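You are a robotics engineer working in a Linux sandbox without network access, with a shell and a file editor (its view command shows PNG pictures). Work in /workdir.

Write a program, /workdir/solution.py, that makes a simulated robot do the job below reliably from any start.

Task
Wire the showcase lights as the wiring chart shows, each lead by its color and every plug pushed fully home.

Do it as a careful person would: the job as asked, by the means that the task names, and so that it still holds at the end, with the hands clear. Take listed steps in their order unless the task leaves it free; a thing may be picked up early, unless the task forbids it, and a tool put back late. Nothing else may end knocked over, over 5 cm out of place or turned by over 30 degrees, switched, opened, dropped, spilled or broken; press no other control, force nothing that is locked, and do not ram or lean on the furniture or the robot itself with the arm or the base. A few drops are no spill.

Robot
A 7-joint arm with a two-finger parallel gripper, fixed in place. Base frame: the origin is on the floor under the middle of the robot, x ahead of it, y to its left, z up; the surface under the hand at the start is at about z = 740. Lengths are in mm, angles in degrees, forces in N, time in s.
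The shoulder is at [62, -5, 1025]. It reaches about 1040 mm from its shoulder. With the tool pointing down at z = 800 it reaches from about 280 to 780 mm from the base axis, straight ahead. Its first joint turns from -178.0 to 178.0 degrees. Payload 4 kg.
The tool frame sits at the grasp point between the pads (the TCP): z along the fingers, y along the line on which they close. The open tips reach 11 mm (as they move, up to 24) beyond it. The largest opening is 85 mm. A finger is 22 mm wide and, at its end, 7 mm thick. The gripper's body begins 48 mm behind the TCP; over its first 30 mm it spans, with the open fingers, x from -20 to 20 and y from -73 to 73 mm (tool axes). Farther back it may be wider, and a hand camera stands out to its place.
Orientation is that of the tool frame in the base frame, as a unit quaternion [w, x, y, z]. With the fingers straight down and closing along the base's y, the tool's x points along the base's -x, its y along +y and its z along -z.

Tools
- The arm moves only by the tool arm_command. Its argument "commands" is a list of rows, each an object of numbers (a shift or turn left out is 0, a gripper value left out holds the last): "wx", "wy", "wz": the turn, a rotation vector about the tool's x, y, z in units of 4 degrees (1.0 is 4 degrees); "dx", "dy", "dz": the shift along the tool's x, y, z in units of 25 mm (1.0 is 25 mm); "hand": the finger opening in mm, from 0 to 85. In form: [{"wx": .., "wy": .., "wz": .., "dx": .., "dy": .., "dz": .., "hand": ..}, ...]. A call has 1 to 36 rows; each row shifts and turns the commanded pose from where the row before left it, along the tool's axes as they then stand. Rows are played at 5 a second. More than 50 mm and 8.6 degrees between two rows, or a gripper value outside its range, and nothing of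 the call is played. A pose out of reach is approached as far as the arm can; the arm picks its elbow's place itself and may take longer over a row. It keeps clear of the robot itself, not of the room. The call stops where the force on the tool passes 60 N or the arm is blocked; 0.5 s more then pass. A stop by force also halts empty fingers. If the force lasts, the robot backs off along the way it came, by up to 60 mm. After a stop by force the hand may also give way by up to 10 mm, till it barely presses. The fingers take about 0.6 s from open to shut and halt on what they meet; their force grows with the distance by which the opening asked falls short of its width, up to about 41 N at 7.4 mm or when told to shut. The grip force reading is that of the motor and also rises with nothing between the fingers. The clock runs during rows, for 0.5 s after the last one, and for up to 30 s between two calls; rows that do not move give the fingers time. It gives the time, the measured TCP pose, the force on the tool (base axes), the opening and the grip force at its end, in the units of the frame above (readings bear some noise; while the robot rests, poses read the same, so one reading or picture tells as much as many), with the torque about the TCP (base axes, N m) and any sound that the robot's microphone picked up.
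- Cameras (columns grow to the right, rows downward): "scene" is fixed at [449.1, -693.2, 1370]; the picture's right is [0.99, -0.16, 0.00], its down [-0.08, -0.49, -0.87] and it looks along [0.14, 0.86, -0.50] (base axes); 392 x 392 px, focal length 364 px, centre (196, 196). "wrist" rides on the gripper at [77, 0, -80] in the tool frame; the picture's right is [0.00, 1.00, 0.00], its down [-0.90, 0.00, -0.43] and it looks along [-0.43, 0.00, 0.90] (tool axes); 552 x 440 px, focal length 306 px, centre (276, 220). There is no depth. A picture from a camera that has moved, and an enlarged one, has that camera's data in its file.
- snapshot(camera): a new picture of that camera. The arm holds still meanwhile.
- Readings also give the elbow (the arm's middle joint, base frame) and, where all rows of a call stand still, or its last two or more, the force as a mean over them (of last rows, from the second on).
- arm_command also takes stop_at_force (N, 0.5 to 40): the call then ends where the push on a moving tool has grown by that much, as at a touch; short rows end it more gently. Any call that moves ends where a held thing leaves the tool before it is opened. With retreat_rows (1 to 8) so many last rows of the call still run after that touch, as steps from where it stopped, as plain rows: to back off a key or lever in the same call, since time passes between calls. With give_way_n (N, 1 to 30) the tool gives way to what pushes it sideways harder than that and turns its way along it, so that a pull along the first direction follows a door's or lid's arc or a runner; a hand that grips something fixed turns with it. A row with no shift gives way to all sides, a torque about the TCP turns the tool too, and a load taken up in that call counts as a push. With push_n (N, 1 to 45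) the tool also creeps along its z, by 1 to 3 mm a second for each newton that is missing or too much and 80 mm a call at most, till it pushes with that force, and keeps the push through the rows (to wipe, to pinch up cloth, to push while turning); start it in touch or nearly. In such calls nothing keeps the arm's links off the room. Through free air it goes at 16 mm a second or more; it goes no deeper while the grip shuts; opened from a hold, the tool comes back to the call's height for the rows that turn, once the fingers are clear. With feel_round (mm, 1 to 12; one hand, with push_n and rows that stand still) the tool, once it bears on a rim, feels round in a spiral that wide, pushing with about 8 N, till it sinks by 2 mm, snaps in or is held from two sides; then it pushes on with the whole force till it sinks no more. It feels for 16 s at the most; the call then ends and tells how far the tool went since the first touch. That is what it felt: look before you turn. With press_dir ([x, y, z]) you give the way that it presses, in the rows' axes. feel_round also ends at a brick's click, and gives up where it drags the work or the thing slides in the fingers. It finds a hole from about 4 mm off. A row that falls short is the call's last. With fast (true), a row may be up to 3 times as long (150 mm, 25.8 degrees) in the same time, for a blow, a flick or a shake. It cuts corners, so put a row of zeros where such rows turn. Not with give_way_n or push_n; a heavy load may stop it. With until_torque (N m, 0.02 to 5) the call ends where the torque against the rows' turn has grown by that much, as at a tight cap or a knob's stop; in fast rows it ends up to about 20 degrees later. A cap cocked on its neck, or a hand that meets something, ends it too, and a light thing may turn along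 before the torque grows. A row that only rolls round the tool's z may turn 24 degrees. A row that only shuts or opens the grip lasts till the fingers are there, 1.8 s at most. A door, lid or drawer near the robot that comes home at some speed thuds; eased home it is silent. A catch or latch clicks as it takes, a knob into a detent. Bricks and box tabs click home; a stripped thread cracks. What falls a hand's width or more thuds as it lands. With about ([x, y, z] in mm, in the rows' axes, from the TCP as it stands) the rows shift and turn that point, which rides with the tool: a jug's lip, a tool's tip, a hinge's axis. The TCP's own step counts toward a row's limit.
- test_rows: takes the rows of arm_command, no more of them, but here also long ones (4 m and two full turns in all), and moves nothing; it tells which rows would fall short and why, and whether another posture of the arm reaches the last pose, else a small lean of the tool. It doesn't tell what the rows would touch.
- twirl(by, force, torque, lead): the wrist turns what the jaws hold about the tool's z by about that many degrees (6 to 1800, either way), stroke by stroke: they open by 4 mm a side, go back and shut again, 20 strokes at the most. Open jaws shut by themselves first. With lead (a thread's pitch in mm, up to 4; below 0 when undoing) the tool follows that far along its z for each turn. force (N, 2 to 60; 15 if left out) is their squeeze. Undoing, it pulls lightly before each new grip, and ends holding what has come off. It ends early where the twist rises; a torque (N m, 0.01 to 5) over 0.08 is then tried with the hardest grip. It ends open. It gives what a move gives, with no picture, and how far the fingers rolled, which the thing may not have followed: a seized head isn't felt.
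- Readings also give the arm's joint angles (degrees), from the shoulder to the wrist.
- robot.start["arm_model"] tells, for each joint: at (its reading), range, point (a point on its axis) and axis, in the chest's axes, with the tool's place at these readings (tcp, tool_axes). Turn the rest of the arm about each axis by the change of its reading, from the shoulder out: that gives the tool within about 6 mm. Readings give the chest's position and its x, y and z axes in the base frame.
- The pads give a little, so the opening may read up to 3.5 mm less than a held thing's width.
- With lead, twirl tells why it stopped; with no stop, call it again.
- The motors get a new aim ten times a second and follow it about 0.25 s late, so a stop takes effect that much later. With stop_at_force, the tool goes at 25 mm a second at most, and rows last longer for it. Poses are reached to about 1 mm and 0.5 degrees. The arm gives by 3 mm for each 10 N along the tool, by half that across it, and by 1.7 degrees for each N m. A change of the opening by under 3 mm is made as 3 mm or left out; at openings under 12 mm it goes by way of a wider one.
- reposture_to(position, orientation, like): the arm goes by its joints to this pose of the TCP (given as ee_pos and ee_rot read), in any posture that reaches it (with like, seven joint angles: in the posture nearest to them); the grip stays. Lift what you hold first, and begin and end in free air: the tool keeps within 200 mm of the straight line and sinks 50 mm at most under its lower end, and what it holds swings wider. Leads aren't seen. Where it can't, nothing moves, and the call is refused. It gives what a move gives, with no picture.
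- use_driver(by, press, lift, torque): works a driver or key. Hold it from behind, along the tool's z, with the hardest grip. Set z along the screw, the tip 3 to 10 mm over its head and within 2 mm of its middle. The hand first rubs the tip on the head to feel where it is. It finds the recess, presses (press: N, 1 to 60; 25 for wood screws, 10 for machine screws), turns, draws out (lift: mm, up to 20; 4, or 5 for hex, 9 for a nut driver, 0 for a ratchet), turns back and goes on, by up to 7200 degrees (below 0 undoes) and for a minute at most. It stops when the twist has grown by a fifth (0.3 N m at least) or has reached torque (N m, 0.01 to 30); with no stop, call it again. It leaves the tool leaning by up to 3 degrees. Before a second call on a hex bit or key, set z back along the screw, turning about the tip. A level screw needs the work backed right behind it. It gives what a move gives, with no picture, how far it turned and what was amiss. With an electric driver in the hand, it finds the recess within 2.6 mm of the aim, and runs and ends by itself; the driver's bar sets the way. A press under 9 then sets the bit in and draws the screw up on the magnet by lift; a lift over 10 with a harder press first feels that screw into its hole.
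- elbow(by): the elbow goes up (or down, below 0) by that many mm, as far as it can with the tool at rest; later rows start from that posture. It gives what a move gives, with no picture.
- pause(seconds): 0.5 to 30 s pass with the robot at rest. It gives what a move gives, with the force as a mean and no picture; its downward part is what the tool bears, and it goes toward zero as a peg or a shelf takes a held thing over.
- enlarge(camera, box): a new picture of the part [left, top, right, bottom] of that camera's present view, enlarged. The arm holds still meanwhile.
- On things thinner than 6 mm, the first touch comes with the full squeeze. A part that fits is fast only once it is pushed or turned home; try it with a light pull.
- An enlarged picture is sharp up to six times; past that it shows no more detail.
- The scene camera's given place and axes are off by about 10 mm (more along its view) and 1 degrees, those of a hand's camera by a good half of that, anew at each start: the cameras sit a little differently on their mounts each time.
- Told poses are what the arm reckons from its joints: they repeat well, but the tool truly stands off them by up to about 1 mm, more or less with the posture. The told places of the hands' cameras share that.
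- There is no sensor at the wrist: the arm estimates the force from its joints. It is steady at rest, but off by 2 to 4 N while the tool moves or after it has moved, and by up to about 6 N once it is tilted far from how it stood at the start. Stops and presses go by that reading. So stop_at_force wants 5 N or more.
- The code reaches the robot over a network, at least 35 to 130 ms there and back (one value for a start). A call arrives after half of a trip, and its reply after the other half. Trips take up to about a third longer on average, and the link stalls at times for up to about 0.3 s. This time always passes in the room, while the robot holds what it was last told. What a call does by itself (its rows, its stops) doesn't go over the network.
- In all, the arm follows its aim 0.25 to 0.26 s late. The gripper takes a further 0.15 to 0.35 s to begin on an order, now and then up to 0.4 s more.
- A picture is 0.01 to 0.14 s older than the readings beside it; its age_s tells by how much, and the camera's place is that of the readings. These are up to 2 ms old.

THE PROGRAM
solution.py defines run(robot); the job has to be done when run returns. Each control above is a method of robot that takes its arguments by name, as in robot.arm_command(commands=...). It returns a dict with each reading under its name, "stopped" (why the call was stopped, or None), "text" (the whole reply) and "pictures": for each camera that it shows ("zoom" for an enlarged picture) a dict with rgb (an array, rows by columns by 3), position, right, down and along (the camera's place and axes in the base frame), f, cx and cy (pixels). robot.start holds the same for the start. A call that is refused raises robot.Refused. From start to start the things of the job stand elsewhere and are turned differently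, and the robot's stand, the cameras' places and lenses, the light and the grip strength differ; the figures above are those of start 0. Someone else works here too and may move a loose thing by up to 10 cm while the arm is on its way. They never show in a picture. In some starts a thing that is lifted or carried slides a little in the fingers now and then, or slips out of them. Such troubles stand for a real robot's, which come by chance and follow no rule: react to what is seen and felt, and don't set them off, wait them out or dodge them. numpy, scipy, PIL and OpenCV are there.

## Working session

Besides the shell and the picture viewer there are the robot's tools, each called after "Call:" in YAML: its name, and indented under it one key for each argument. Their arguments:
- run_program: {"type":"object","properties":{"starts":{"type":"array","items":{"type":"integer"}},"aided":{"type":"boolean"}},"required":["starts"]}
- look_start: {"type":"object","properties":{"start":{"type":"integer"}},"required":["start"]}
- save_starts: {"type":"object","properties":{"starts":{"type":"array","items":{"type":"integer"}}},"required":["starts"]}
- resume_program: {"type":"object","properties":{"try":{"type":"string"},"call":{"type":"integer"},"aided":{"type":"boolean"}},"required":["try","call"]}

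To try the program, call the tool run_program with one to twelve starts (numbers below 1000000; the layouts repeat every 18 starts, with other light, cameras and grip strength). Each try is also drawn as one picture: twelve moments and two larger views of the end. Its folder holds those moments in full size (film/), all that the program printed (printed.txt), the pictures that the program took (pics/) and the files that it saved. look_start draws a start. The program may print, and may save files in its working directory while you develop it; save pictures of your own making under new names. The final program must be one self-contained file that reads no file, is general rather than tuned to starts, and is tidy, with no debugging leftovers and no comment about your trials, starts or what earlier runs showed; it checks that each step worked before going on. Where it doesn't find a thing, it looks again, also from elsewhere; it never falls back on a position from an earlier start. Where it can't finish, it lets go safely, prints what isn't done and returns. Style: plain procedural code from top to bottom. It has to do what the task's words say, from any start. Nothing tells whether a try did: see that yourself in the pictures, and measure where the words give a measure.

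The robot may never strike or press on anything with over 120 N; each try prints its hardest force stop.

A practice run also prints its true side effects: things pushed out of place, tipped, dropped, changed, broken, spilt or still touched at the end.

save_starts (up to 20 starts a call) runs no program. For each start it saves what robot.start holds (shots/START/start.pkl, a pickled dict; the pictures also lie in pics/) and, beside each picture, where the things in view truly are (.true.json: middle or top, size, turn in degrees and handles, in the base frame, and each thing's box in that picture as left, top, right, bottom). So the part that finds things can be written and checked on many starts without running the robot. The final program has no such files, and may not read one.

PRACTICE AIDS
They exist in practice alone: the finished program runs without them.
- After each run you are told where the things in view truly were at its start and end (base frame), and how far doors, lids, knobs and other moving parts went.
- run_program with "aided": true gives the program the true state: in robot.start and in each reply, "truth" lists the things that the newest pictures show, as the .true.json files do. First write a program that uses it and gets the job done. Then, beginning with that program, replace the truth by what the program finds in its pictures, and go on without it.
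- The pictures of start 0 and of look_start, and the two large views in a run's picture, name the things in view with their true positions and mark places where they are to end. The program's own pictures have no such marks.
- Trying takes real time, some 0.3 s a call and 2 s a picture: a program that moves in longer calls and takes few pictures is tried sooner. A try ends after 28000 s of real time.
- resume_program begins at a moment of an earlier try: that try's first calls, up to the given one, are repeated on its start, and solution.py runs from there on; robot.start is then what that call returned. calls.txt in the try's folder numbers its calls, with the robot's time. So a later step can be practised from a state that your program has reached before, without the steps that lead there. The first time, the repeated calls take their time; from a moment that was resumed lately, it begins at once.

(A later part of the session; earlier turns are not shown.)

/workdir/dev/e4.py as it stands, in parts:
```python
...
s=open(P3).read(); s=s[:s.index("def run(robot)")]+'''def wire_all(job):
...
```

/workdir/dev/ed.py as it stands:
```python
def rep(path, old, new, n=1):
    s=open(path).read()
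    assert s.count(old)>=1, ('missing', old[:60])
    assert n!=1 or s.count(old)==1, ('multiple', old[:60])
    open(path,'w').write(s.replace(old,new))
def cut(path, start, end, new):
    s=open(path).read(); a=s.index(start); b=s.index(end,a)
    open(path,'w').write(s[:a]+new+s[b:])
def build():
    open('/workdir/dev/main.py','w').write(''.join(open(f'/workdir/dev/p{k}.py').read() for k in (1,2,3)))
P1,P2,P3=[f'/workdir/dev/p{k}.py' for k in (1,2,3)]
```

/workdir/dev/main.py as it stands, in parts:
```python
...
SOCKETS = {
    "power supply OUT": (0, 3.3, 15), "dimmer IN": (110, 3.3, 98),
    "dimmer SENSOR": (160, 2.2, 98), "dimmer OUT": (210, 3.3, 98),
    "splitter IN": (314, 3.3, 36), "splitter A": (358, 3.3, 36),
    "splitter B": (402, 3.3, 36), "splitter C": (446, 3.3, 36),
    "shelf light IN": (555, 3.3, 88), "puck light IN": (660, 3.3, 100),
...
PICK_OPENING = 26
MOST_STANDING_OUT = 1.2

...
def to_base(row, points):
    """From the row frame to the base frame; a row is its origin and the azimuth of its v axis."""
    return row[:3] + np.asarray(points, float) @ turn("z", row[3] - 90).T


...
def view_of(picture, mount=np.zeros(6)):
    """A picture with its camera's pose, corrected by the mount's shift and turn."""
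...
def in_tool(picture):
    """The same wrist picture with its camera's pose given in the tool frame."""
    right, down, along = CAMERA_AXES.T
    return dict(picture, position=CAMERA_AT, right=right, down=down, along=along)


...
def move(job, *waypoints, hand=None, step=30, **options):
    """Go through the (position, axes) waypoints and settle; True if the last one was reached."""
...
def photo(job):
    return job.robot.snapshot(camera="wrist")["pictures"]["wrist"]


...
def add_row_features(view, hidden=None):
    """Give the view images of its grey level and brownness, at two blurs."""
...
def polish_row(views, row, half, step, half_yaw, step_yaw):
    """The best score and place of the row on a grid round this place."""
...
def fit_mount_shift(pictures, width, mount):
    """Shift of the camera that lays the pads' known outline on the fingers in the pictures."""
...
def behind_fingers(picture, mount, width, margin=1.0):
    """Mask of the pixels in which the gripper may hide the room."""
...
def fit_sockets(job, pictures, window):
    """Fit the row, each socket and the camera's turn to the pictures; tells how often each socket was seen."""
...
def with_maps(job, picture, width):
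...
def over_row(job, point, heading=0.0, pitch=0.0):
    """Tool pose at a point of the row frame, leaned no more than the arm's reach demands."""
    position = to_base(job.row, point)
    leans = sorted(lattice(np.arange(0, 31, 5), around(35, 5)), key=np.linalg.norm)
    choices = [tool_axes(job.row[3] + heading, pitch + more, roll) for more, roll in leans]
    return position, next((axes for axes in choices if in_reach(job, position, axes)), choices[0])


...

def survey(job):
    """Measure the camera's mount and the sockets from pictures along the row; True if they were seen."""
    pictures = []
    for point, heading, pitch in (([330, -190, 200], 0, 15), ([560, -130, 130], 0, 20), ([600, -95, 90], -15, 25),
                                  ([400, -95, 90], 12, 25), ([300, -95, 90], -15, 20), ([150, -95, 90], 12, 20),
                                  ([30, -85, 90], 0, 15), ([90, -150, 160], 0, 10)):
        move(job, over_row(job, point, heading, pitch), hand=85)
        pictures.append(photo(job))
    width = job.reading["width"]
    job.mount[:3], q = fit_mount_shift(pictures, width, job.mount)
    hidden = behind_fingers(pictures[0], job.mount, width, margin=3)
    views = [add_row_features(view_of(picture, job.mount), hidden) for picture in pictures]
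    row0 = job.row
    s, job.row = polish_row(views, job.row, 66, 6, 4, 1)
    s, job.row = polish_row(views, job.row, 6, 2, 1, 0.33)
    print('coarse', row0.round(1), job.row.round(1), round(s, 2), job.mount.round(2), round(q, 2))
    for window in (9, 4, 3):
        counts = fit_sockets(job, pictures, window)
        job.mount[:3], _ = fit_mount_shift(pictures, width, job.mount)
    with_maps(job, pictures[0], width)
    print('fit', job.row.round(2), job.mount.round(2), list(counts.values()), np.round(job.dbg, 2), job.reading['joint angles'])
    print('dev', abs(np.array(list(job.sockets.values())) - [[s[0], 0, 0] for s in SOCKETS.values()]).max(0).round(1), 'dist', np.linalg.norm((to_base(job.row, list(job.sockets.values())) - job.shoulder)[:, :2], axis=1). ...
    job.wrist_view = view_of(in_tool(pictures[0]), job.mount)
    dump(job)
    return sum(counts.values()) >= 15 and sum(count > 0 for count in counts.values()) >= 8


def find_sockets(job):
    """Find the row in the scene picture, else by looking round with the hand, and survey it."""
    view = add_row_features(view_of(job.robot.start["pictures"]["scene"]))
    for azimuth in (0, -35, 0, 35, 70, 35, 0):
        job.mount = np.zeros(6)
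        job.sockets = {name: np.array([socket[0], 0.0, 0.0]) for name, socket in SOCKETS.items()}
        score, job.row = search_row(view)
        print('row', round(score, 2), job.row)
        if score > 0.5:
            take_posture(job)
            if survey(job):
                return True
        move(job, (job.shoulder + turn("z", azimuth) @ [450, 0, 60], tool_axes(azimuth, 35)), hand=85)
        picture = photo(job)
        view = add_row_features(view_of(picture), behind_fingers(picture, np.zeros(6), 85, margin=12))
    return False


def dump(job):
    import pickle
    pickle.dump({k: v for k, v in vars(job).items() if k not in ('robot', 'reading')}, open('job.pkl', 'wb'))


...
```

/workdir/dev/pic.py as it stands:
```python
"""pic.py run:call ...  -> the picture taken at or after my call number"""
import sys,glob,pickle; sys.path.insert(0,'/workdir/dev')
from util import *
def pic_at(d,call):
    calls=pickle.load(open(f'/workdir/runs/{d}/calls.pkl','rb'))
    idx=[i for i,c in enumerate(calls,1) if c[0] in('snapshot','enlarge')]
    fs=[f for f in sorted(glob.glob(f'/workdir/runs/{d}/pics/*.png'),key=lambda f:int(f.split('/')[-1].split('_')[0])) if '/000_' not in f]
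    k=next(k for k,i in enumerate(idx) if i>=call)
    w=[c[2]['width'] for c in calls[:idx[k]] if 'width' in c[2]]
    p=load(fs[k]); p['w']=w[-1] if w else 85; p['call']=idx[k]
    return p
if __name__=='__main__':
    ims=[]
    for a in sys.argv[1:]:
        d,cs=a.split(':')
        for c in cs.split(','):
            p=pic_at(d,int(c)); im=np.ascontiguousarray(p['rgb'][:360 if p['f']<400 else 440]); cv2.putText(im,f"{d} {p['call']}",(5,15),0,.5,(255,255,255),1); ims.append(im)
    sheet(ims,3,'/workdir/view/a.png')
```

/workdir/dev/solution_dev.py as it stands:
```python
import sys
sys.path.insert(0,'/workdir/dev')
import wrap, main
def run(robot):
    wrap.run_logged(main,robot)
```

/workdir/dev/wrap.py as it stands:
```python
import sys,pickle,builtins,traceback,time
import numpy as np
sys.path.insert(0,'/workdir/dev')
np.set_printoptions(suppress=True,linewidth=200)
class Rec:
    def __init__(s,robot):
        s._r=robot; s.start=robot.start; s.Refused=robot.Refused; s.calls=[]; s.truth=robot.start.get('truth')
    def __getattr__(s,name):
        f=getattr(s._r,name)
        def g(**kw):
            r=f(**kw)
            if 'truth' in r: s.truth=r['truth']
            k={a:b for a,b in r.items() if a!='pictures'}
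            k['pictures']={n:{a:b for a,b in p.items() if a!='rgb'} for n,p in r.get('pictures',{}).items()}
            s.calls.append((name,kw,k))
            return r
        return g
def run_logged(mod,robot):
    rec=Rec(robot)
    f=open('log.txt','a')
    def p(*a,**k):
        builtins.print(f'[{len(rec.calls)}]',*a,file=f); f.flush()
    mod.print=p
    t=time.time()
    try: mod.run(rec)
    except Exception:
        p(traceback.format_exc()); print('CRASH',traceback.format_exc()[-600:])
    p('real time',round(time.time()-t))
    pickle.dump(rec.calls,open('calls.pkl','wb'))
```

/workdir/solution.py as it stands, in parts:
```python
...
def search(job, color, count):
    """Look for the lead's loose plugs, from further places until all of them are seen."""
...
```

```bash
cd /workdir && grep -h " fit \[" runs/016*/log.txt runs/02[12]*/log.txt | sed 's/.*fit //; s/\] \[[0-9. -]*,[0-9., -]*\]$/]/' | cut -c1-150 | head -32; python3 dev/pic.py 024_start1011:7,9,11,13,17,19;  grep -c . runs/024_start1011/log.txt; head -8 runs/024_start1011/log.txt | cut -c1-200
```

```text
[461.04 374.75 771.72  44.92] [ 0.33 -2.17 -7.58 -0.22 -0.29 -0.12] [1, 4, 5, 4, 2, 4, 3, 3, 4, 2] [32.   32.    0.05  0.12]
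[425.92 411.26 771.64  45.04] [ 1.17 -2.92 14.34 -0.06  0.12 -0.23] [1, 4, 3, 4, 4, 4, 4, 3, 4, 3] [34.   34.    0.04  0.15]
[424.88 481.88 772.54  44.98] [ 1.58 -4.   -4.59  0.28  0.51  0.31] [3, 3, 3, 3, 4, 4, 3, 4, 3, 2] [32.   32.    0.03  0.06]
[356.86 482.   772.09  44.74] [-1.5   1.5   3.33  0.73 -0.15  0.45] [2, 3, 4, 3, 3, 4, 4, 3, 4, 2] [32.   32.    0.04  0.19]
[426.11 412.71 771.88  45.  ] [-2.    1.58  2.08  0.26  0.03 -0.29] [2, 2, 3, 2, 3, 4, 2, 3, 2, 2] [25.   25.    0.05  0.13]
[543.15  40.61 772.56  -0.03] [-4.   -2.5   5.42 -0.43 -0.85  0.14] [2, 3, 4, 3, 3, 4, 3, 3, 4, 2] [31.   31.    0.04  0.14]
[ 60.21 542.92 772.87  90.02] [ 1.33  1.75  0.    0.36 -0.43 -0.35] [3, 4, 3, 3, 4, 4, 3, 4, 3, 1] [32.   32.    0.04  0.09]
[460.2  447.36 771.58  45.03] [ 7.08  2.    5.26  0.2  -0.39 -0.01] [2, 3, 4, 3, 4, 4, 3, 4, 3, 2] [32.   32.    0.03  0.11]
[460.64 448.03 771.97  45.11] [-2.   -3.58  3.59 -0.03  0.7   0.12] [3, 3, 4, 3, 3, 3, 4, 4, 3, 2] [32.   32.    0.05  0.14]
[427.96 412.34 772.92  44.81] [-2.83  5.16  1.42  0.5  -0.14 -0.4 ] [1, 2, 2, 2, 3, 4, 4, 2, 3, 1] [24.   24.    0.04  0.12]
[497.41 411.4  771.72  45.01] [ 4.83 -6.25  3.83 -0.04  0.45 -0.17] [3, 3, 4, 4, 4, 4, 3, 4, 3, 2] [34.   34.    0.03  0.11]
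[460.24 375.71 772.03  45.04] [-2.58  3.    0.58 -0.13 -0.39 -0.16] [2, 4, 5, 4, 4, 4, 3, 3, 3, 2] [34.   34.    0.03  0.11]
[462.5  376.61 771.65  45.01] [ 7.92 -5.   -5.75  0.06 -0.16 -0.03] [2, 3, 4, 3, 3, 3, 2, 4, 3, 2] [29.   29.    0.05  0.19]
[424.33 411.14 772.64  45.11] [ 2.58  1.5   8.33 -0.13  0.03  0.16] [1, 4, 4, 4, 3, 4, 4, 3, 3, 2] [32.   32.    0.04  0.12]
[424.85 481.79 772.04  45.04] [-1.42 -1.75  2.42  0.3   0.36  0.62] [3, 4, 6, 5, 4, 4, 2, 3, 3, 2] [36.   36.    0.04  0.15]
[355.19 482.21 771.14  45.07] [ 2.08 -9.33  6.84 -0.02 -0.23 -0.47] [3, 3, 4, 4, 4, 4, 3, 4, 3, 2] [34.   34.    0.04  0.14]
[426.31 411.29 772.05  44.99] [ 2.5  -1.    2.92  0.39 -0.1  -0.64] [2, 3, 4, 3, 3, 4, 4, 3, 4, 2] [32.   32.    0.02  0.08]
[542.41  39.3  771.95   0.02] [-1.58 -1.92  6.83  0.78  0.08  0.52] [3, 4, 3, 4, 4, 3, 3, 4, 3, 2] [33.   33.    0.03  0.09]
[ 59.4  542.79 772.58  89.97] [-1.17 -1.25 12.16  0.68  0.16 -0.29] [2, 3, 3, 3, 3, 4, 4, 3, 3, 2] [30.   30.    0.03  0.06]
[460.32 446.67 772.49  45.03] [-2.42 -4.34 -4.75 -0.18  0.32  0.43] [3, 3, 3, 3, 4, 4, 3, 4, 3, 2] [32.   32.    0.03  0.08]
[462.04 446.69 772.63  44.97] [-2.25 -0.33 10.33  0.15  0.77 -0.2 ] [2, 3, 3, 3, 3, 4, 4, 3, 4, 2] [31.   31.    0.02  0.08]
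[425.92 410.26 772.13  45.04] [ 4.33 -3.58  4.75 -0.44  0.36  0.37] [1, 4, 3, 3, 4, 4, 4, 3, 4, 2] [32.   32.    0.04  0.13]
[424.29 411.1  772.5   45.12] [ 2.67  1.59  8.25 -0.07 -0.    0.15] [1, 4, 4, 4, 3, 4, 4, 3, 3, 2] [32.   32.    0.03  0.09]
[355.13 482.25 771.14  45.06] [ 2.08 -9.25  6.84  0.02 -0.22 -0.47] [3, 3, 4, 4, 4, 4, 3, 4, 3, 2] [34.   34.    0.04  0.14]
[426.79 482.29 772.53  45.03] [-5.66 -0.41  3.41 -0.9   0.81  0.38] [3, 4, 6, 5, 5, 4, 3, 4, 3, 2] [39.   39.    0.05  0.11]
[497.16 410.97 772.98  44.98] [-2.75 -0.66  3.17 -0.51 -0.04  0.24] [2, 4, 4, 3, 4, 4, 2, 4, 3, 2] [32.   32.    0.04  0.12]
[461.28 375.8  772.3   45.09] [-0.42 -4.67  4.42  0.39  0.65 -0.28] [2, 4, 5, 4, 3, 4, 3, 3, 3, 2] [33.   33.    0.04  0.09]
[390.51 446.01 772.21  45.03] [-8.75 -1.42  4.08 -0.26  0.02 -0.21] [2, 3, 4, 3, 3, 4, 3, 3, 3, 2] [30.   30.    0.03  0.07]
[426.99 482.39 772.21  44.94] [ 0.92  0.42  1.5  -0.16 -0.44  0.27] [2, 3, 4, 3, 3, 4, 3, 4, 3, 2] [31.   31.    0.03  0.1 ]
[542.13  -9.36 772.06   0.04] [-3.92  3.    2.08  0.15  0.47 -0.76] [2, 3, 4, 3, 3, 4, 3, 3, 4, 2] [31.   31.    0.03  0.09]
121
[0] row 0.77 [334.44730294 449.51441228 772.3         45.        ]
[2] posture [26.2, 7.7, -1.5, 99.0, 0.2, 73.2, -162.6] 19.9
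[3] straight [34.3, 13.6, 8.4, 123.7, -19.2, 8.4, -160.8]
[4] posture [49.6, 14.1, 26.4, 124.0, 138.7, -10.9, 40.2] 33.3
[5] home [71.3, 9.2, 51.6, 100.5, 172.4, -73.5, 27.3] 35.6
[21] coarse [334.4 449.5 772.3  45. ] [346.5 479.6 772.3  45. ] 0.47 [-3.83  7.83 -0.17  0.    0.    0.  ] 0.5
[21] fit [351.83 482.06 773.65  45.38] [-3.83  6.33  0.33 -0.79 -0.1  -0.35] [2, 3, 2, 0, 3, 3, 3, 2, 2, 1] [21.   21.    0.06  0.13] [103.2, 15.1, 64.1, 121.9, 158.5, -43.2, 19.0]
[21] dev [0.9 0.3 0.3] dist 762.0
```

View /workdir/view/a.png

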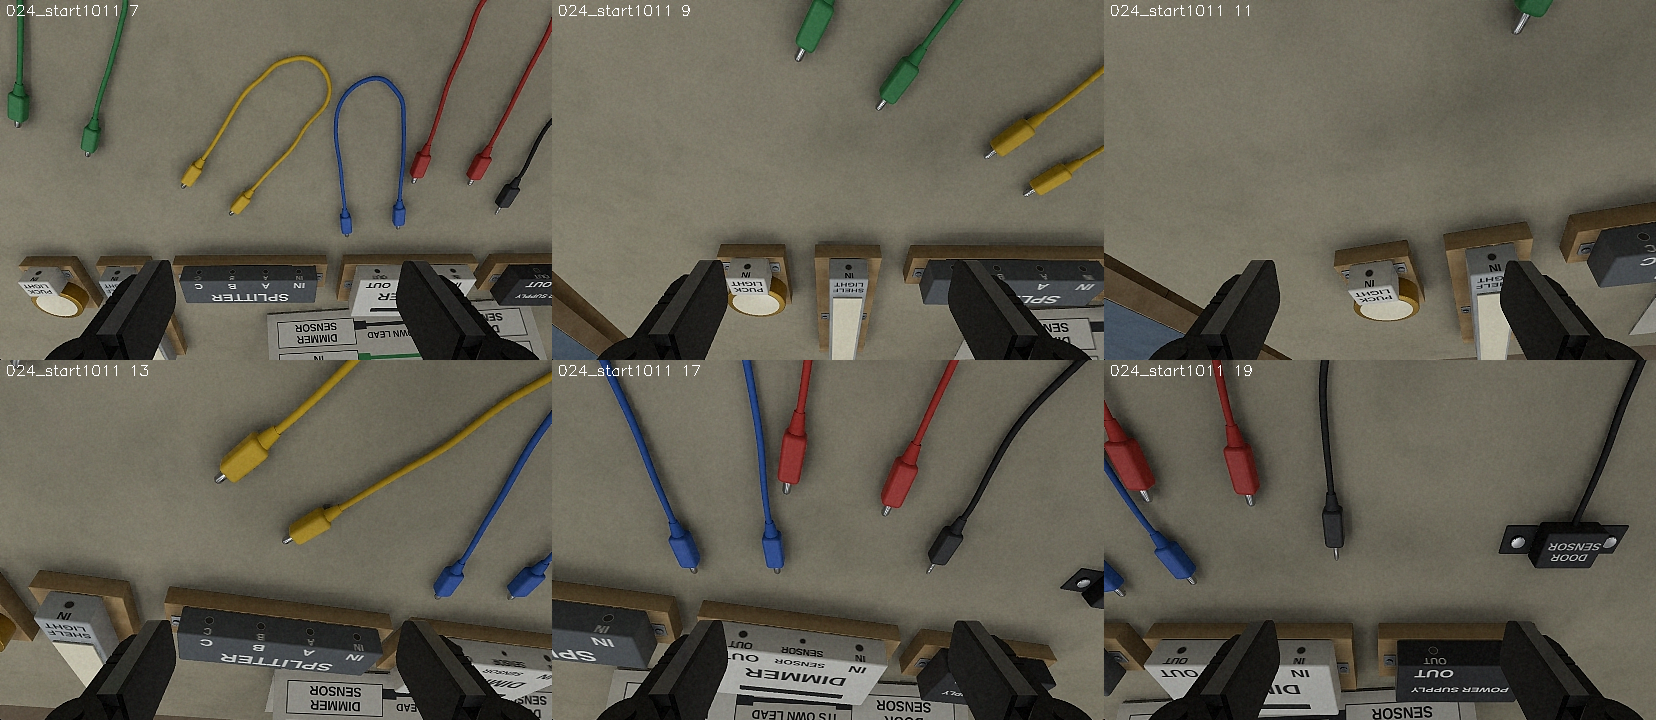

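```bash
cd /workdir && cat > /tmp/e.py <<'EOF'
import sys; sys.path.insert(0,'/workdir/dev')
from ed import *
rep(P1,'MOST_STANDING_OUT = 1.2','MOST_STANDING_OUT = 1.6')
cut(P2,'def survey(job):','def find_sockets(job):','''def measure_row(job, pictures):
    """Fit the camera's mount and the sockets to these pictures; True if enough sockets were seen."""
    width = job.reading["width"]
    job.mount[:3], q = fit_mount_shift(pictures, width, job.mount)
    hidden = behind_fingers(pictures[0], job.mount, width, margin=3)
    views = [add_row_features(view_of(picture, job.mount), hidden) for picture in pictures]
    row0 = job.row
    s, job.row = polish_row(views, job.row, 66, 6, 4, 1)
    s, job.row = polish_row(views, job.row, 6, 2, 1, 0.33)
    print('coarse', row0.round(1), job.row.round(1), round(s, 2), job.mount.round(2), round(q, 2))
    for window in (9, 4, 3):
        counts = fit_sockets(job, pictures, window)
        job.mount[:3], _ = fit_mount_shift(pictures, width, job.mount)
    with_maps(job, pictures[0], width)
    print('fit', job.row.round(2), job.mount.round(2), list(counts.values()), np.round(job.dbg, 2), job.reading['clock'])
    print('dev', abs(np.array(list(job.sockets.values())) - [[s[0], 0, 0] for s in SOCKETS.values()]).max(0).round(1), 'dist', np.linalg.norm((to_base(job.row, list(job.sockets.values())) - job.shoulder)[:, :2], axis=1).round()[-1])
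    job.wrist_view = view_of(in_tool(pictures[0]), job.mount)
    dump(job)
    return sum(counts.values()) >= 1.8 * len(pictures) and sum(count > 0 for count in counts.values()) >= 8


def survey(job):
    """Take pictures along the row in two passes, the second aimed by the first; True if the sockets were seen."""
    pictures = []
    for side in (1, -1):
        for point, heading, pitch in (([330, -190, 200], 0, 15), ([560, -130, 130], 0, 20), ([600, -95, 90], -15, 25),
                                      ([400, -95, 90], 12, 25), ([300, -95, 90], -15, 20), ([150, -95, 90], 12, 20),
                                      ([30, -85, 90], 0, 15), ([90, -150, 160], 0, 10)):
            move(job, over_row(job, point, side * heading, pitch), hand=85)
            pictures.append(photo(job))
        found = measure_row(job, pictures)
    return found


''')
build()
EOF
python3 /tmp/e.py; sed -n '/^def over_row/,/^def reposture/p' dev/main.py | head -9; grep -l "seated power supply OUT \[-1" runs/*/log.txt
```

```text
def over_row(job, point, heading=0.0, pitch=0.0):
    """Tool pose at a point of the row frame, leaned no more than the arm's reach demands."""
    position = to_base(job.row, point)
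    leans = sorted(lattice(np.arange(0, 31, 5), around(35, 5)), key=np.linalg.norm)
    choices = [tool_axes(job.row[3] + heading, pitch + more, roll) for more, roll in leans]
    return position, next((axes for axes in choices if in_reach(job, position, axes)), choices[0])


def reposture(job, position, axes, like):
runs/017_start33/log.txt
```

```bash
cd /workdir && cp dev/solution_dev.py solution.py
```

```text
(no output)
```

Call:
run_program:
  starts: [1011,212,33,1006,1012,1015]
  aided: true

```text
start 1011: the program ran to its end; ended at 537 s after 288 calls; force stops 0; side effects: none; picture: runs/025_start1011/film.png
truly, at the start (base frame, mm): red lead middle [290.0, 202.0, 744.0]; red plug middle [341.0, 293.0, 746.0], turned -48.0 degrees; red plug middle [385.0, 245.0, 746.0], turned -48.0 degrees; blue lead middle [410.0, 191.0, 744.0]; blue plug middle [438.0, 291.0, 746.0], turned -33.0 degrees; blue plug middle [491.0, 256.0, 746.0], turned -33.0 degrees; yellow lead middle [463.0, 99.0, 744.0]; yellow plug middle [559.0, 141.0, 746.0], turned -84.0 degrees; yellow plug middle [566.0, 78.0, 746.0], turned -84.0 degrees; green lead middle [514.0, -74.0, 743.0]; green plug middle [602.0, -19.0, 746.0], turned -76.0 degrees; green plug middle [618.0, -81.0, 746.0], turned -76.0 degrees; sensor lead middle [207.0, 349.0, 743.0]; black plug middle [336.0, 357.0, 746.0], turned -46.0 degrees; wiring chart middle [609.0, 536.0, 873.0], turned -39.0 degrees
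truly, at the end (base frame, mm): red lead middle [318.0, 362.0, 758.0]; red plug middle [345.0, 472.0, 771.0], turned -45.0 degrees; red plug middle [423.0, 394.0, 771.0], turned -45.0 degrees; blue lead middle [462.0, 219.0, 757.0]; blue plug middle [493.0, 324.0, 771.0], turned -45.0 degrees; blue plug middle [567.0, 250.0, 771.0], turned -45.0 degrees; yellow lead middle [607.0, 88.0, 756.0]; yellow plug middle [598.0, 219.0, 771.0], turned -45.0 degrees; yellow plug middle [737.0, 80.0, 771.0], turned -45.0 degrees; green lead middle [678.0, 23.0, 759.0]; green plug middle [660.0, 157.0, 771.0], turned -44.0 degrees; green plug middle [812.0, 5.0, 771.0], turned -45.0 degrees; sensor lead middle [289.0, 353.0, 750.0]; black plug middle [460.0, 361.0, 771.0], turned -45.0 degrees; wiring chart middle [609.0, 536.0, 873.0], turned -39.0 degrees

start 212: the program ran to its end; ended at 433 s after 222 calls; force stops 0; side effects: none; picture: runs/025_start212/film.png
truly, at the start (base frame, mm): red lead middle [408.0, 247.0, 744.0]; red plug middle [485.0, 318.0, 746.0], turned -65.0 degrees; red plug middle [512.0, 260.0, 746.0], turned -65.0 degrees; blue lead middle [468.0, 89.0, 744.0]; blue plug middle [549.0, 154.0, 746.0], turned -69.0 degrees; blue plug middle [572.0, 95.0, 746.0], turned -69.0 degrees; yellow lead middle [557.0, -47.0, 744.0]; yellow plug middle [607.0, 45.0, 746.0], turned -46.0 degrees; yellow plug middle [651.0, -1.0, 746.0], turned -46.0 degrees; green lead middle [664.0, -12.0, 744.0]; green plug middle [749.0, 48.0, 746.0], turned -73.0 degrees; green plug middle [768.0, -14.0, 746.0], turned -73.0 degrees; sensor lead middle [288.0, 296.0, 743.0]; black plug middle [410.0, 343.0, 746.0], turned -44.0 degrees
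truly, at the end (base frame, mm): red lead middle [389.0, 292.0, 757.0]; red plug middle [416.0, 401.0, 771.0], turned -45.0 degrees; red plug middle [493.0, 324.0, 771.0], turned -45.0 degrees; blue lead middle [532.0, 148.0, 757.0]; blue plug middle [564.0, 253.0, 771.0], turned -45.0 degrees; blue plug middle [638.0, 179.0, 771.0], turned -45.0 degrees; yellow lead middle [680.0, 16.0, 756.0]; yellow plug middle [669.0, 148.0, 771.0], turned -44.0 degrees; yellow plug middle [808.0, 9.0, 771.0], turned -45.0 degrees; green lead middle [747.0, -42.0, 756.0]; green plug middle [731.0, 86.0, 771.0], turned -45.0 degrees; green plug middle [882.0, -65.0, 771.0], turned -45.0 degrees; sensor lead middle [359.0, 283.0, 749.0]; black plug middle [530.0, 290.0, 771.0], turned -45.0 degrees; wiring chart middle [742.0, 376.0, 873.0], turned -40.0 degrees

start 33: the program ran to its end; ended at 394 s after 209 calls; force stops 0; side effects: none; picture: runs/025_start33/film.png
truly, at the start (base frame, mm): red lead middle [378.0, -198.0, 744.0]; red plug middle [450.0, -122.0, 746.0], turned -62.0 degrees; red plug middle [481.0, -179.0, 746.0], turned -62.0 degrees; blue lead middle [332.0, -278.0, 744.0]; blue plug middle [429.0, -240.0, 747.0], turned -86.0 degrees; blue plug middle [433.0, -304.0, 746.0], turned -87.0 degrees; yellow lead middle [418.0, -556.0, 744.0]; yellow plug middle [475.0, -469.0, 746.0], turned -51.0 degrees; yellow plug middle [515.0, -519.0, 746.0], turned -51.0 degrees; green lead middle [224.0, -467.0, 740.0]; green plug middle [326.0, -446.0, 746.0], turned -96.0 degrees; green plug middle [319.0, -510.0, 746.0], turned -96.0 degrees; sensor lead middle [354.0, 1.0, 743.0]; black plug middle [464.0, -70.0, 746.0], turned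 -86.0 degrees; wiring chart middle [812.0, -307.0, 873.0], turned -96.0 degrees
truly, at the end (base frame, mm): red lead middle [431.0, -68.0, 758.0]; red plug middle [528.0, -10.0, 771.0], turned -90.0 degrees; red plug middle [528.0, -120.0, 771.0], turned -90.0 degrees; blue lead middle [431.0, -272.0, 757.0]; blue plug middle [528.0, -220.0, 771.0], turned -90.0 degrees; blue plug middle [528.0, -324.0, 771.0], turned -90.0 degrees; yellow lead middle [442.0, -468.0, 755.0]; yellow plug middle [527.0, -368.0, 770.0], turned -90.0 degrees; yellow plug middle [528.0, -565.0, 771.0], turned -90.0 degrees; green lead middle [446.0, -563.0, 760.0]; green plug middle [528.0, -456.0, 771.0], turned -90.0 degrees; green plug middle [528.0, -670.0, 771.0], turned -90.0 degrees; sensor lead middle [404.0, -53.0, 750.0]; black plug middle [530.0, -170.0, 771.0], turned -90.0 degrees; wiring chart middle [812.0, -307.0, 873.0], turned -96.0 degrees

start 1006: the program ran to its end; ended at 456 s after 217 calls; force stops 0; side effects: none; picture: runs/025_start1006/film.png
truly, at the start (base frame, mm): red lead middle [487.0, 195.0, 744.0]; red plug middle [545.0, 282.0, 746.0], turned -52.0 degrees; red plug middle [585.0, 231.0, 746.0], turned -52.0 degrees; blue lead middle [667.0, 53.0, 744.0]; blue plug middle [694.0, 154.0, 746.0], turned -33.0 degrees; blue plug middle [748.0, 120.0, 746.0], turned -33.0 degrees; yellow lead middle [497.0, -32.0, 741.0]; yellow plug middle [551.0, 57.0, 746.0], turned -49.0 degrees; yellow plug middle [593.0, 8.0, 746.0], turned -49.0 degrees; green lead middle [675.0, -205.0, 741.0]; green plug middle [679.0, -102.0, 746.0], turned -20.0 degrees; green plug middle [739.0, -124.0, 746.0], turned -20.0 degrees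; sensor lead middle [359.0, 296.0, 743.0]; black plug middle [485.0, 340.0, 746.0], turned -49.0 degrees
truly, at the end (base frame, mm): red lead middle [460.0, 292.0, 758.0]; red plug middle [486.0, 401.0, 771.0], turned -45.0 degrees; red plug middle [564.0, 324.0, 771.0], turned -45.0 degrees; blue lead middle [603.0, 148.0, 757.0]; blue plug middle [635.0, 253.0, 771.0], turned -45.0 degrees; blue plug middle [708.0, 179.0, 771.0], turned -45.0 degrees; yellow lead middle [752.0, 15.0, 756.0]; yellow plug middle [739.0, 148.0, 771.0], turned -45.0 degrees; yellow plug middle [879.0, 9.0, 771.0], turned -45.0 degrees; green lead middle [819.0, -48.0, 761.0]; green plug middle [802.0, 86.0, 771.0], turned -45.0 degrees; green plug middle [953.0, -66.0, 771.0], turned -45.0 degrees; sensor lead middle [430.0, 283.0, 750.0]; black plug middle [601.0, 290.0, 771.0], turned -45.0 degrees

start 1012: the program ran to its end; ended at 475 s after 246 calls; force stops 0; side effects: none; picture: runs/025_start1012/film.png
truly, at the start (base frame, mm): red lead middle [427.0, 204.0, 744.0]; red plug middle [491.0, 286.0, 746.0], turned -56.0 degrees; red plug middle [527.0, 233.0, 746.0], turned -56.0 degrees; blue lead middle [454.0, 69.0, 744.0]; blue plug middle [517.0, 152.0, 746.0], turned -55.0 degrees; blue plug middle [553.0, 100.0, 747.0], turned -55.0 degrees; yellow lead middle [563.0, 87.0, 743.0]; yellow plug middle [613.0, 181.0, 746.0], turned -77.0 degrees; yellow plug middle [627.0, 119.0, 746.0], turned -77.0 degrees; green lead middle [733.0, -176.0, 744.0]; green plug middle [716.0, -74.0, 746.0], turned -8.0 degrees; green plug middle [779.0, -83.0, 746.0], turned -8.0 degrees; sensor lead middle [291.0, 290.0, 743.0]; black plug middle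 [424.0, 322.0, 746.0], turned -45.0 degrees
truly, at the end (base frame, mm): red lead middle [388.0, 292.0, 758.0]; red plug middle [416.0, 401.0, 771.0], turned -45.0 degrees; red plug middle [493.0, 324.0, 771.0], turned -45.0 degrees; blue lead middle [533.0, 147.0, 755.0]; blue plug middle [564.0, 253.0, 771.0], turned -45.0 degrees; blue plug middle [637.0, 179.0, 769.0], turned -45.0 degrees; yellow lead middle [695.0, 16.0, 757.0]; yellow plug middle [669.0, 148.0, 772.0], turned -45.0 degrees; yellow plug middle [808.0, 9.0, 771.0], turned -45.0 degrees; green lead middle [750.0, -48.0, 758.0]; green plug middle [731.0, 86.0, 771.0], turned -44.0 degrees; green plug middle [882.0, -65.0, 771.0], turned -45.0 degrees; sensor lead middle [359.0, 283.0, 750.0]; black plug middle [530.0, 290.0, 771.0], turned -45.0 degrees

start 1015: the program ran to its end; ended at 442 s after 212 calls; force stops 0; side effects: none; picture: runs/025_start1015/film.png
truly, at the start (base frame, mm): red lead middle [473.0, 124.0, 744.0]; red plug middle [521.0, 217.0, 746.0], turned -45.0 degrees; red plug middle [566.0, 172.0, 746.0], turned -45.0 degrees; blue lead middle [552.0, 31.0, 744.0]; blue plug middle [609.0, 118.0, 746.0], turned -51.0 degrees; blue plug middle [650.0, 68.0, 746.0], turned -51.0 degrees; yellow lead middle [635.0, 67.0, 744.0]; yellow plug middle [728.0, 115.0, 746.0], turned -81.0 degrees; yellow plug middle [738.0, 52.0, 746.0], turned -81.0 degrees; green lead middle [653.0, -131.0, 743.0]; green plug middle [743.0, -80.0, 746.0], turned -78.0 degrees; green plug middle [756.0, -142.0, 746.0], turned -78.0 degrees; sensor lead middle [360.0, 285.0, 743.0]; black plug middle [499.0, 302.0, 746.0], turned -49.0 degrees
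truly, at the end (base frame, mm): red lead middle [459.0, 292.0, 758.0]; red plug middle [486.0, 401.0, 771.0], turned -45.0 degrees; red plug middle [564.0, 324.0, 771.0], turned -45.0 degrees; blue lead middle [602.0, 148.0, 757.0]; blue plug middle [635.0, 253.0, 771.0], turned -45.0 degrees; blue plug middle [708.0, 179.0, 770.0], turned -45.0 degrees; yellow lead middle [749.0, 18.0, 757.0]; yellow plug middle [740.0, 148.0, 771.0], turned -45.0 degrees; yellow plug middle [879.0, 9.0, 771.0], turned -45.0 degrees; green lead middle [819.0, -48.0, 761.0]; green plug middle [802.0, 86.0, 771.0], turned -45.0 degrees; green plug middle [953.0, -65.0, 771.0], turned -45.0 degrees; sensor lead middle [430.0, 284.0, 750.0]; black plug middle [601.0, 290.0, 771.0], turned -45.0 degrees
```

```bash
cd /workdir && cp dev/final_v023.py solution.py; for d in runs/025_*; do echo $d; grep " fit \[" $d/log.txt | cut -c1-150; python3 - $d <<'EOF'
import sys,re
L=[l for l in open(sys.argv[1]+'/log.txt') if ' seated ' in l]
print(' x',[float(re.search(r"seated .*? \[\s*(-?[\d.]+)",l).group(1)) for l in L])
E=[eval(re.search(r"'err', (\[.*?\])",l).group(1)) for l in L]
for k in range(3): print(' err',k,[e[k] for e in E])
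EOF
done; python3 dev/sm.py 025 | cut -c1-170
```

```text
runs/025_start1006
[21] fit [497.74 411.52 772.59  44.95] [ 0.5  -1.42 -8.17 -0.2   0.09  0.29] [2, 2, 3, 1, 4, 4, 3, 4, 4, 2] [29.   29.    0.03  0.09] 51.9
[37] fit [497.66 411.44 772.64  44.95] [ 0.42 -1.42 -8.16 -0.19  0.1   0.29] [4, 5, 6, 4, 7, 7, 7, 8, 7, 4] [59.   59.    0.03  0.11] 74.5
 x [0.99, 1.22, 1.23, 1.43, 1.9, 1.71, 0.02, 1.47, 1.9]
 err 0 [1.2, 0.6, 0.8, 0.5, 1.1, 1.1, 0.3, 0.1, 0.8]
 err 1 [-0.9, -1.2, -1.1, -0.9, -1.0, -1.1, -0.7, -0.7, -0.1]
 err 2 [1.9, 1.5, 1.5, 1.5, 1.6, 1.6, 1.7, 1.8, 1.8]
runs/025_start1011
[21] fit [351.45 482.01 773.46  45.41] [-4.08  6.5   0.33 -0.72 -0.02 -0.39] [2, 3, 2, 0, 3, 3, 3, 2, 2, 1] [21.   21.    0.06  0.17] 53.0
[37] fit [351.53 481.3  773.05  45.44] [-3.67  6.5   0.33 -0.67 -0.17 -0.33] [5, 5, 4, 2, 6, 7, 7, 5, 4, 3] [48.   48.    0.06  0.23] 75.1
 x [1.8, 1.55, 1.35, 0.89, 0.34, 0.18, -0.46, -0.44, -1.64, 1.7, 1.26, 1.8, 0.7, 0.21, 0.74, -0.51, -0.38, -1.68, 1.83, 1.22, 1.62, 0.88, 0.37, -0.12, -0.47, -0.49, -1.59]
 err 0 [-2.8, -2.3, -2.6, -1.3, -0.7, -0.4, 0.5, 1.4, 1.9, -2.8, -2.3, -2.6, -1.3, -0.7, -0.4, 0.5, 1.4, 1.9, -2.8, -2.3, -2.6, -1.3, -0.7, -0.4, 0.5, 1.4, 1.9]
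 err 1 [0.9, 1.7, 1.5, 1.2, 2.1, 2.0, 1.8, 1.5, 1.9, 0.9, 1.7, 1.5, 1.2, 2.1, 2.0, 1.8, 1.5, 1.9, 0.9, 1.7, 1.5, 1.2, 2.1, 2.0, 1.8, 1.5, 1.9]
 err 2 [2.1, 2.3, 2.3, 2.2, 2.2, 2.2, 1.9, 1.6, 1.6, 2.1, 2.3, 2.3, 2.2, 2.2, 2.2, 1.9, 1.6, 1.6, 2.1, 2.3, 2.3, 2.2, 2.2, 2.2, 1.9, 1.6, 1.6]
runs/025_start1012
[21] fit [426.37 411.33 771.74  45.07] [ 2.    3.84 -0.75 -0.13 -0.14 -0.3 ] [1, 4, 5, 4, 2, 3, 2, 2, 3, 2] [28.   28.    0.04  0.13] 54.1
[37] fit [426.28 411.38 771.78  45.03] [ 2.08  3.92 -0.67 -0.09 -0.15 -0.27] [4, 6, 7, 7, 4, 7, 6, 5, 5, 4] [55.   55.    0.05  0.18] 75.6
 x [0.51, -0.25, 0.69, 0.53, -0.91, 1.1, 1.3, 1.18, 0.78]
 err 0 [0.3, 0.5, 0.6, 0.4, 1.1, 0.5, 0.5, 0.7, 0.7]
 err 1 [0.1, -1.0, -0.9, -0.7, -0.7, -0.2, -0.5, -0.5, -0.9]
 err 2 [0.7, 0.6, 0.6, 0.7, 2.8, -0.2, 0.9, 0.9, 0.9]
runs/025_start1015
[21] fit [496.18 411.91 772.19  45.02] [-4.75  1.58  8.   -0.14  0.18  0.58] [2, 3, 4, 3, 3, 3, 3, 3, 4, 2] [30.   30.    0.02  0.08] 54.6
[37] fit [496.06 411.88 772.18  45.02] [-4.75  1.67  8.   -0.12  0.19  0.58] [5, 6, 7, 6, 6, 7, 7, 7, 7, 4] [62.   62.    0.03  0.1 ] 76.8
 x [0.96, 0.72, 1.15, 1.16, 0.34, 1.36, -0.11, 0.84, 0.59]
 err 0 [0.7, -0.2, -0.0, -0.2, 0.7, 0.0, 0.1, 0.1, 0.0]
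 err 1 [0.5, 0.1, 0.3, 0.6, 0.6, 1.2, 0.8, 0.7, 0.3]
 err 2 [1.1, 1.3, 1.2, 1.3, 2.1, 1.2, 1.1, 1.1, 1.2]
runs/025_start212
[21] fit [427.69 412.18 773.    44.82] [-2.92  5.16  1.42  0.49 -0.11 -0.4 ] [1, 2, 2, 2, 3, 4, 4, 2, 3, 1] [24.   24.    0.03  0.11] 54.1
[37] fit [427.97 412.54 772.83  44.78] [-2.92  5.16  1.5   0.5  -0.1  -0.4 ] [4, 4, 4, 4, 6, 8, 8, 5, 5, 3] [51.   51.    0.04  0.12] 75.9
 x [-0.41, -0.07, -0.07, 0.32, 0.7, 1.28, 1.16, 2.11, 0.9]
 err 0 [2.4, 1.9, 2.1, 1.7, 1.1, 0.9, 0.5, 0.0, 0.1]
 err 1 [0.6, -0.9, -0.8, -0.8, -0.5, -0.7, -1.1, -1.2, -1.5]
 err 2 [1.6, 1.7, 1.4, 1.5, 1.7, 1.9, 2.0, 2.3, 2.2]
runs/025_start33
[21] fit [542.98  -9.96 772.46  -0.05] [ 1.    5.5  -9.67  0.01 -0.08  0.02] [2, 3, 4, 3, 4, 4, 3, 4, 3, 2] [32.   32.    0.03  0.12] 39.2
[37] fit [543.1  -10.07 772.42  -0.06] [ 1.08  5.58 -9.66  0.04 -0.11  0.03] [5, 5, 6, 5, 7, 8, 7, 7, 5, 4] [59.   59.    0.04  0.11] 60.6
 x [0.78, 0.75, 1.19, 1.1, 1.39, 0.18, 1.11, 1.65, 0.86]
 err 0 [0.9, 0.7, 0.9, 0.8, 0.5, 1.4, 0.3, 0.3, 0.2]
 err 1 [-0.1, -0.1, -0.1, -0.0, -0.1, -0.1, -0.1, -0.0, 0.1]
 err 2 [1.4, 1.4, 1.4, 1.3, 1.5, 2.5, 1.5, 1.4, 1.4]
# runs/025_start33
[124] hover yellow [508.8 -26.  -25.8] 39 lean 0 0 share 0.78 covered False crowded False fits False ('err', [1.1, -0.8, 0.6], 0, 'tilt', 90, 'z', 746.0)
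[124] slide yellow [509. -26. -26.] [509. -36. -26.]
[126] on plug [0.4 0.  5. ] [-2.2, 0.9, 5.5] None
[127] slid [508.4 -30.6   4.6] [3.5, 0.6, 7.2] []
[207] amiss []
# runs/025_start212
[43] hover red [107.  -23.5 -25.8] -20 lean 0 0 share 0.89 covered False crowded False fits False ('err', [2.1, 1.2, 1.0], 0, 'tilt', 90, 'z', 746.0)
[43] slide red [107. -24. -26.] [107. -34. -26.]
[45] on plug [ 0.2 -0.3  5. ] [-0.6, -1.7, 0.5] stopped in row 6: the force on the tool changed by as much as was asked; the commanded pose now lies on the row's line, as
[46] slid [108.1 -28.7   4.7] [3.2, 2.5, 8.3] []
[129] park green for yellow [544. -56.] -30 riding False gap 5 cost 72.0 (array([508., -68.]), -21)
[204] seated power supply OUT [-0.41  0.31  0.    0.21  0.    0.19] 50 0.54 top 117 ('err', [2.4, 0.6, 1.6], 0, 'tilt', 91, 'z', 771.0)
[220] amiss []
# runs/025_start1006
[143] turning 95
[215] amiss []
# runs/025_start1011
[194] seated splitter C [-0.46 -1.62  0.    0.01 -0.    0.08] 77 0.84 top 117 ('err', [0.5, 1.8, 1.9], 0, 'tilt', 91, 'z', 771.0)
[196] seated shelf light IN [-0.44 -1.72  0.    0.51 -0.    0.55] 57 0.62 top 117 ('err', [1.4, 1.5, 1.6], 0, 'tilt', 91, 'z', 771.0)
[198] seated puck light IN [-1.64 -0.94  0.    5.83 -0.    1.72] 65 0.76 top 117 ('err', [1.9, 1.9, 1.6], 0, 'tilt', 91, 'z', 771.0)
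[198] amiss ['puck light IN']
[202] pushed {} [656.2 -19.9  19.5] [-11.1 -24.    6.5] 400.7 ['mean force: [-22.68, -8.2, 6.2]']
[204] pulled out 12.8 [-0.8, 0.1, -0.1] ['mean force: [-0.59, -0.06, -0.12]', 'heard: pop']
[238] seated splitter C [-0.51 -1.6   0.    0.28 -0.    0.24] 75 0.82 top 117 ('err', [0.5, 1.8, 1.9], 0, 'tilt', 91, 'z', 771.0)
[240] seated shelf light IN [-0.38 -1.81  0.    0.29  0.    0.19] 53 0.58 top 117 ('err', [1.4, 1.5, 1.6], 0, 'tilt', 91, 'z', 771.0)
[242] seated puck light IN [-1.68 -1.09  0.    2.32 -0.    1.51] 65 0.76 top 117 ('err', [1.9, 1.9, 1.6], 0, 'tilt', 91, 'z', 771.0)
[242] amiss ['puck light IN']
[246] pushed {} [656.2 -18.9  19.3] [-11.5 -23.1   6.6] 471.3 ['mean force: [-22.38, -7.57, 6.12]']
[248] pulled out 12.8 [-1.6, -1.0, 0.5] ['mean force: [-1.49, -1.18, 0.52]', 'heard: pop']
[282] seated splitter C [-0.47 -1.63  0.   -0.17 -0.    0.28] 72 0.78 top 117 ('err', [0.5, 1.8, 1.9], -1, 'tilt', 91, 'z', 771.0)
[284] seated shelf light IN [-0.49 -1.55  0.    0.33  0.   -0.12] 49 0.53 top 117 ('err', [1.4, 1.5, 1.6], 0, 'tilt', 91, 'z', 771.0)
[286] seated puck light IN [-1.59 -1.07  0.    2.9  -0.    1.73] 66 0.78 top 117 ('err', [1.9, 1.9, 1.6], 0, 'tilt', 91, 'z', 771.0)
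[286] amiss []
# runs/025_start1012
[71] park yellow for blue [296. -28.] -30 riding False gap 12 cost 31.0 (array([272., -28.]), -24)
[98] hover blue [ 309.1 -137.1  -25.8] 164 lean 0 0 share 0.38 covered True crowded False fits True ('err', [6.1, 1.2, -0.0], 174, 'tilt', 90, 'z', 746.0)
[100] drag blue 723 [ 320. -110.  -29.] 160 [ 434. -119.  -29.] -71
[102] at cord [ 0.4  0.5 12.9] [-0.5, 0.2, 1.5] stopped in row 4: the force on the tool changed by as much as was asked; the commanded pose now lies on the row's line, as
[153] park green for yellow [ 548. -137.] 40 riding False gap 15 cost 49.0 (array([ 572., -149.]), 34)
[189] held [-4.3  0.  24.1] 3.67 25 0.54 False ('true centre', [-1.9, -0.0, 23.3], 'tilt', 89, 'dyaw', 0)
[236] seated splitter IN [-0.91  0.2   0.   -0.48 -0.    0.38] 51 0.55 top 117 ('err', [1.1, -0.7, 2.8], 0, 'tilt', 94, 'z', 769.0)
[244] amiss []
# runs/025_start1015
[115] pushed {} [160.9 -21.   17.2] [ -3.4 -22.8   4.3] 255.1 ['mean force: [-14.82, -10.92, 3.17]']
[119] pushed {'feel_round': 4} [160.6 -14.1  19.6] [-1.2 -1.6  1. ] 263.9 ['mean force: [-7.23, -5.03, 1.77]', 'the tool went since the first touch: [8.0, 8.0, 1.7]', 'he
[210] amiss []
```

```bash
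cd /workdir && ls && ls dev runs | head -100 && wc -l solution.py dev/main.py dev/final_v023.py && cmp solution.py dev/final_v023.py && echo same
```

```text
dev
pics
runs
shots
solution.py
start0
view
dev:
__pycache__
calls.py
clean.py
e1.py
e2.py
e3.py
e4.py
e5.py
ed.py
final.py
final_v023.py
main.py
main_v016.py
mot.py
p1.py
p2.py
p3.py
p3_old.py
pic.py
resume_case.py
rows.pkl
sm.py
solution_dev.py
solution_resume.py
solution_stress.py
t1.py
t10.py
t11.py
t12.py
t13.py
t14.py
t15.py
t16.py
t17.py
t18.py
t19.py
t2.py
t3.py
t4.py
t5.py
t6.py
t7.py
t8.py
t9.py
util.py
wrap.py

runs:
002_start1
003_start5
004_start23
004_start5
005_start5
006_start5
007_start0
007_start4
007_start9
008_start0
009_start0
009_start7
010_start0
011_start1
011_start2
011_start3
011_start4
011_start5
011_start6
012_start10
012_start11
012_start12
012_start13
012_start14
012_start15
012_start16
012_start17
012_start18
012_start7
012_start8
012_start9
013_start10
013_start12
013_start14
013_start16
013_start17
013_start9
014_start15
014_start3
016_start198
016_start199
016_start200
016_start201
016_start202
016_start203
016_start207
016_start208
016_start210
016_start212
016_start214
016_start215
  1105 solution.py
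  1181 dev/main.py
  1105 dev/final_v023.py
  3391 total
same
```

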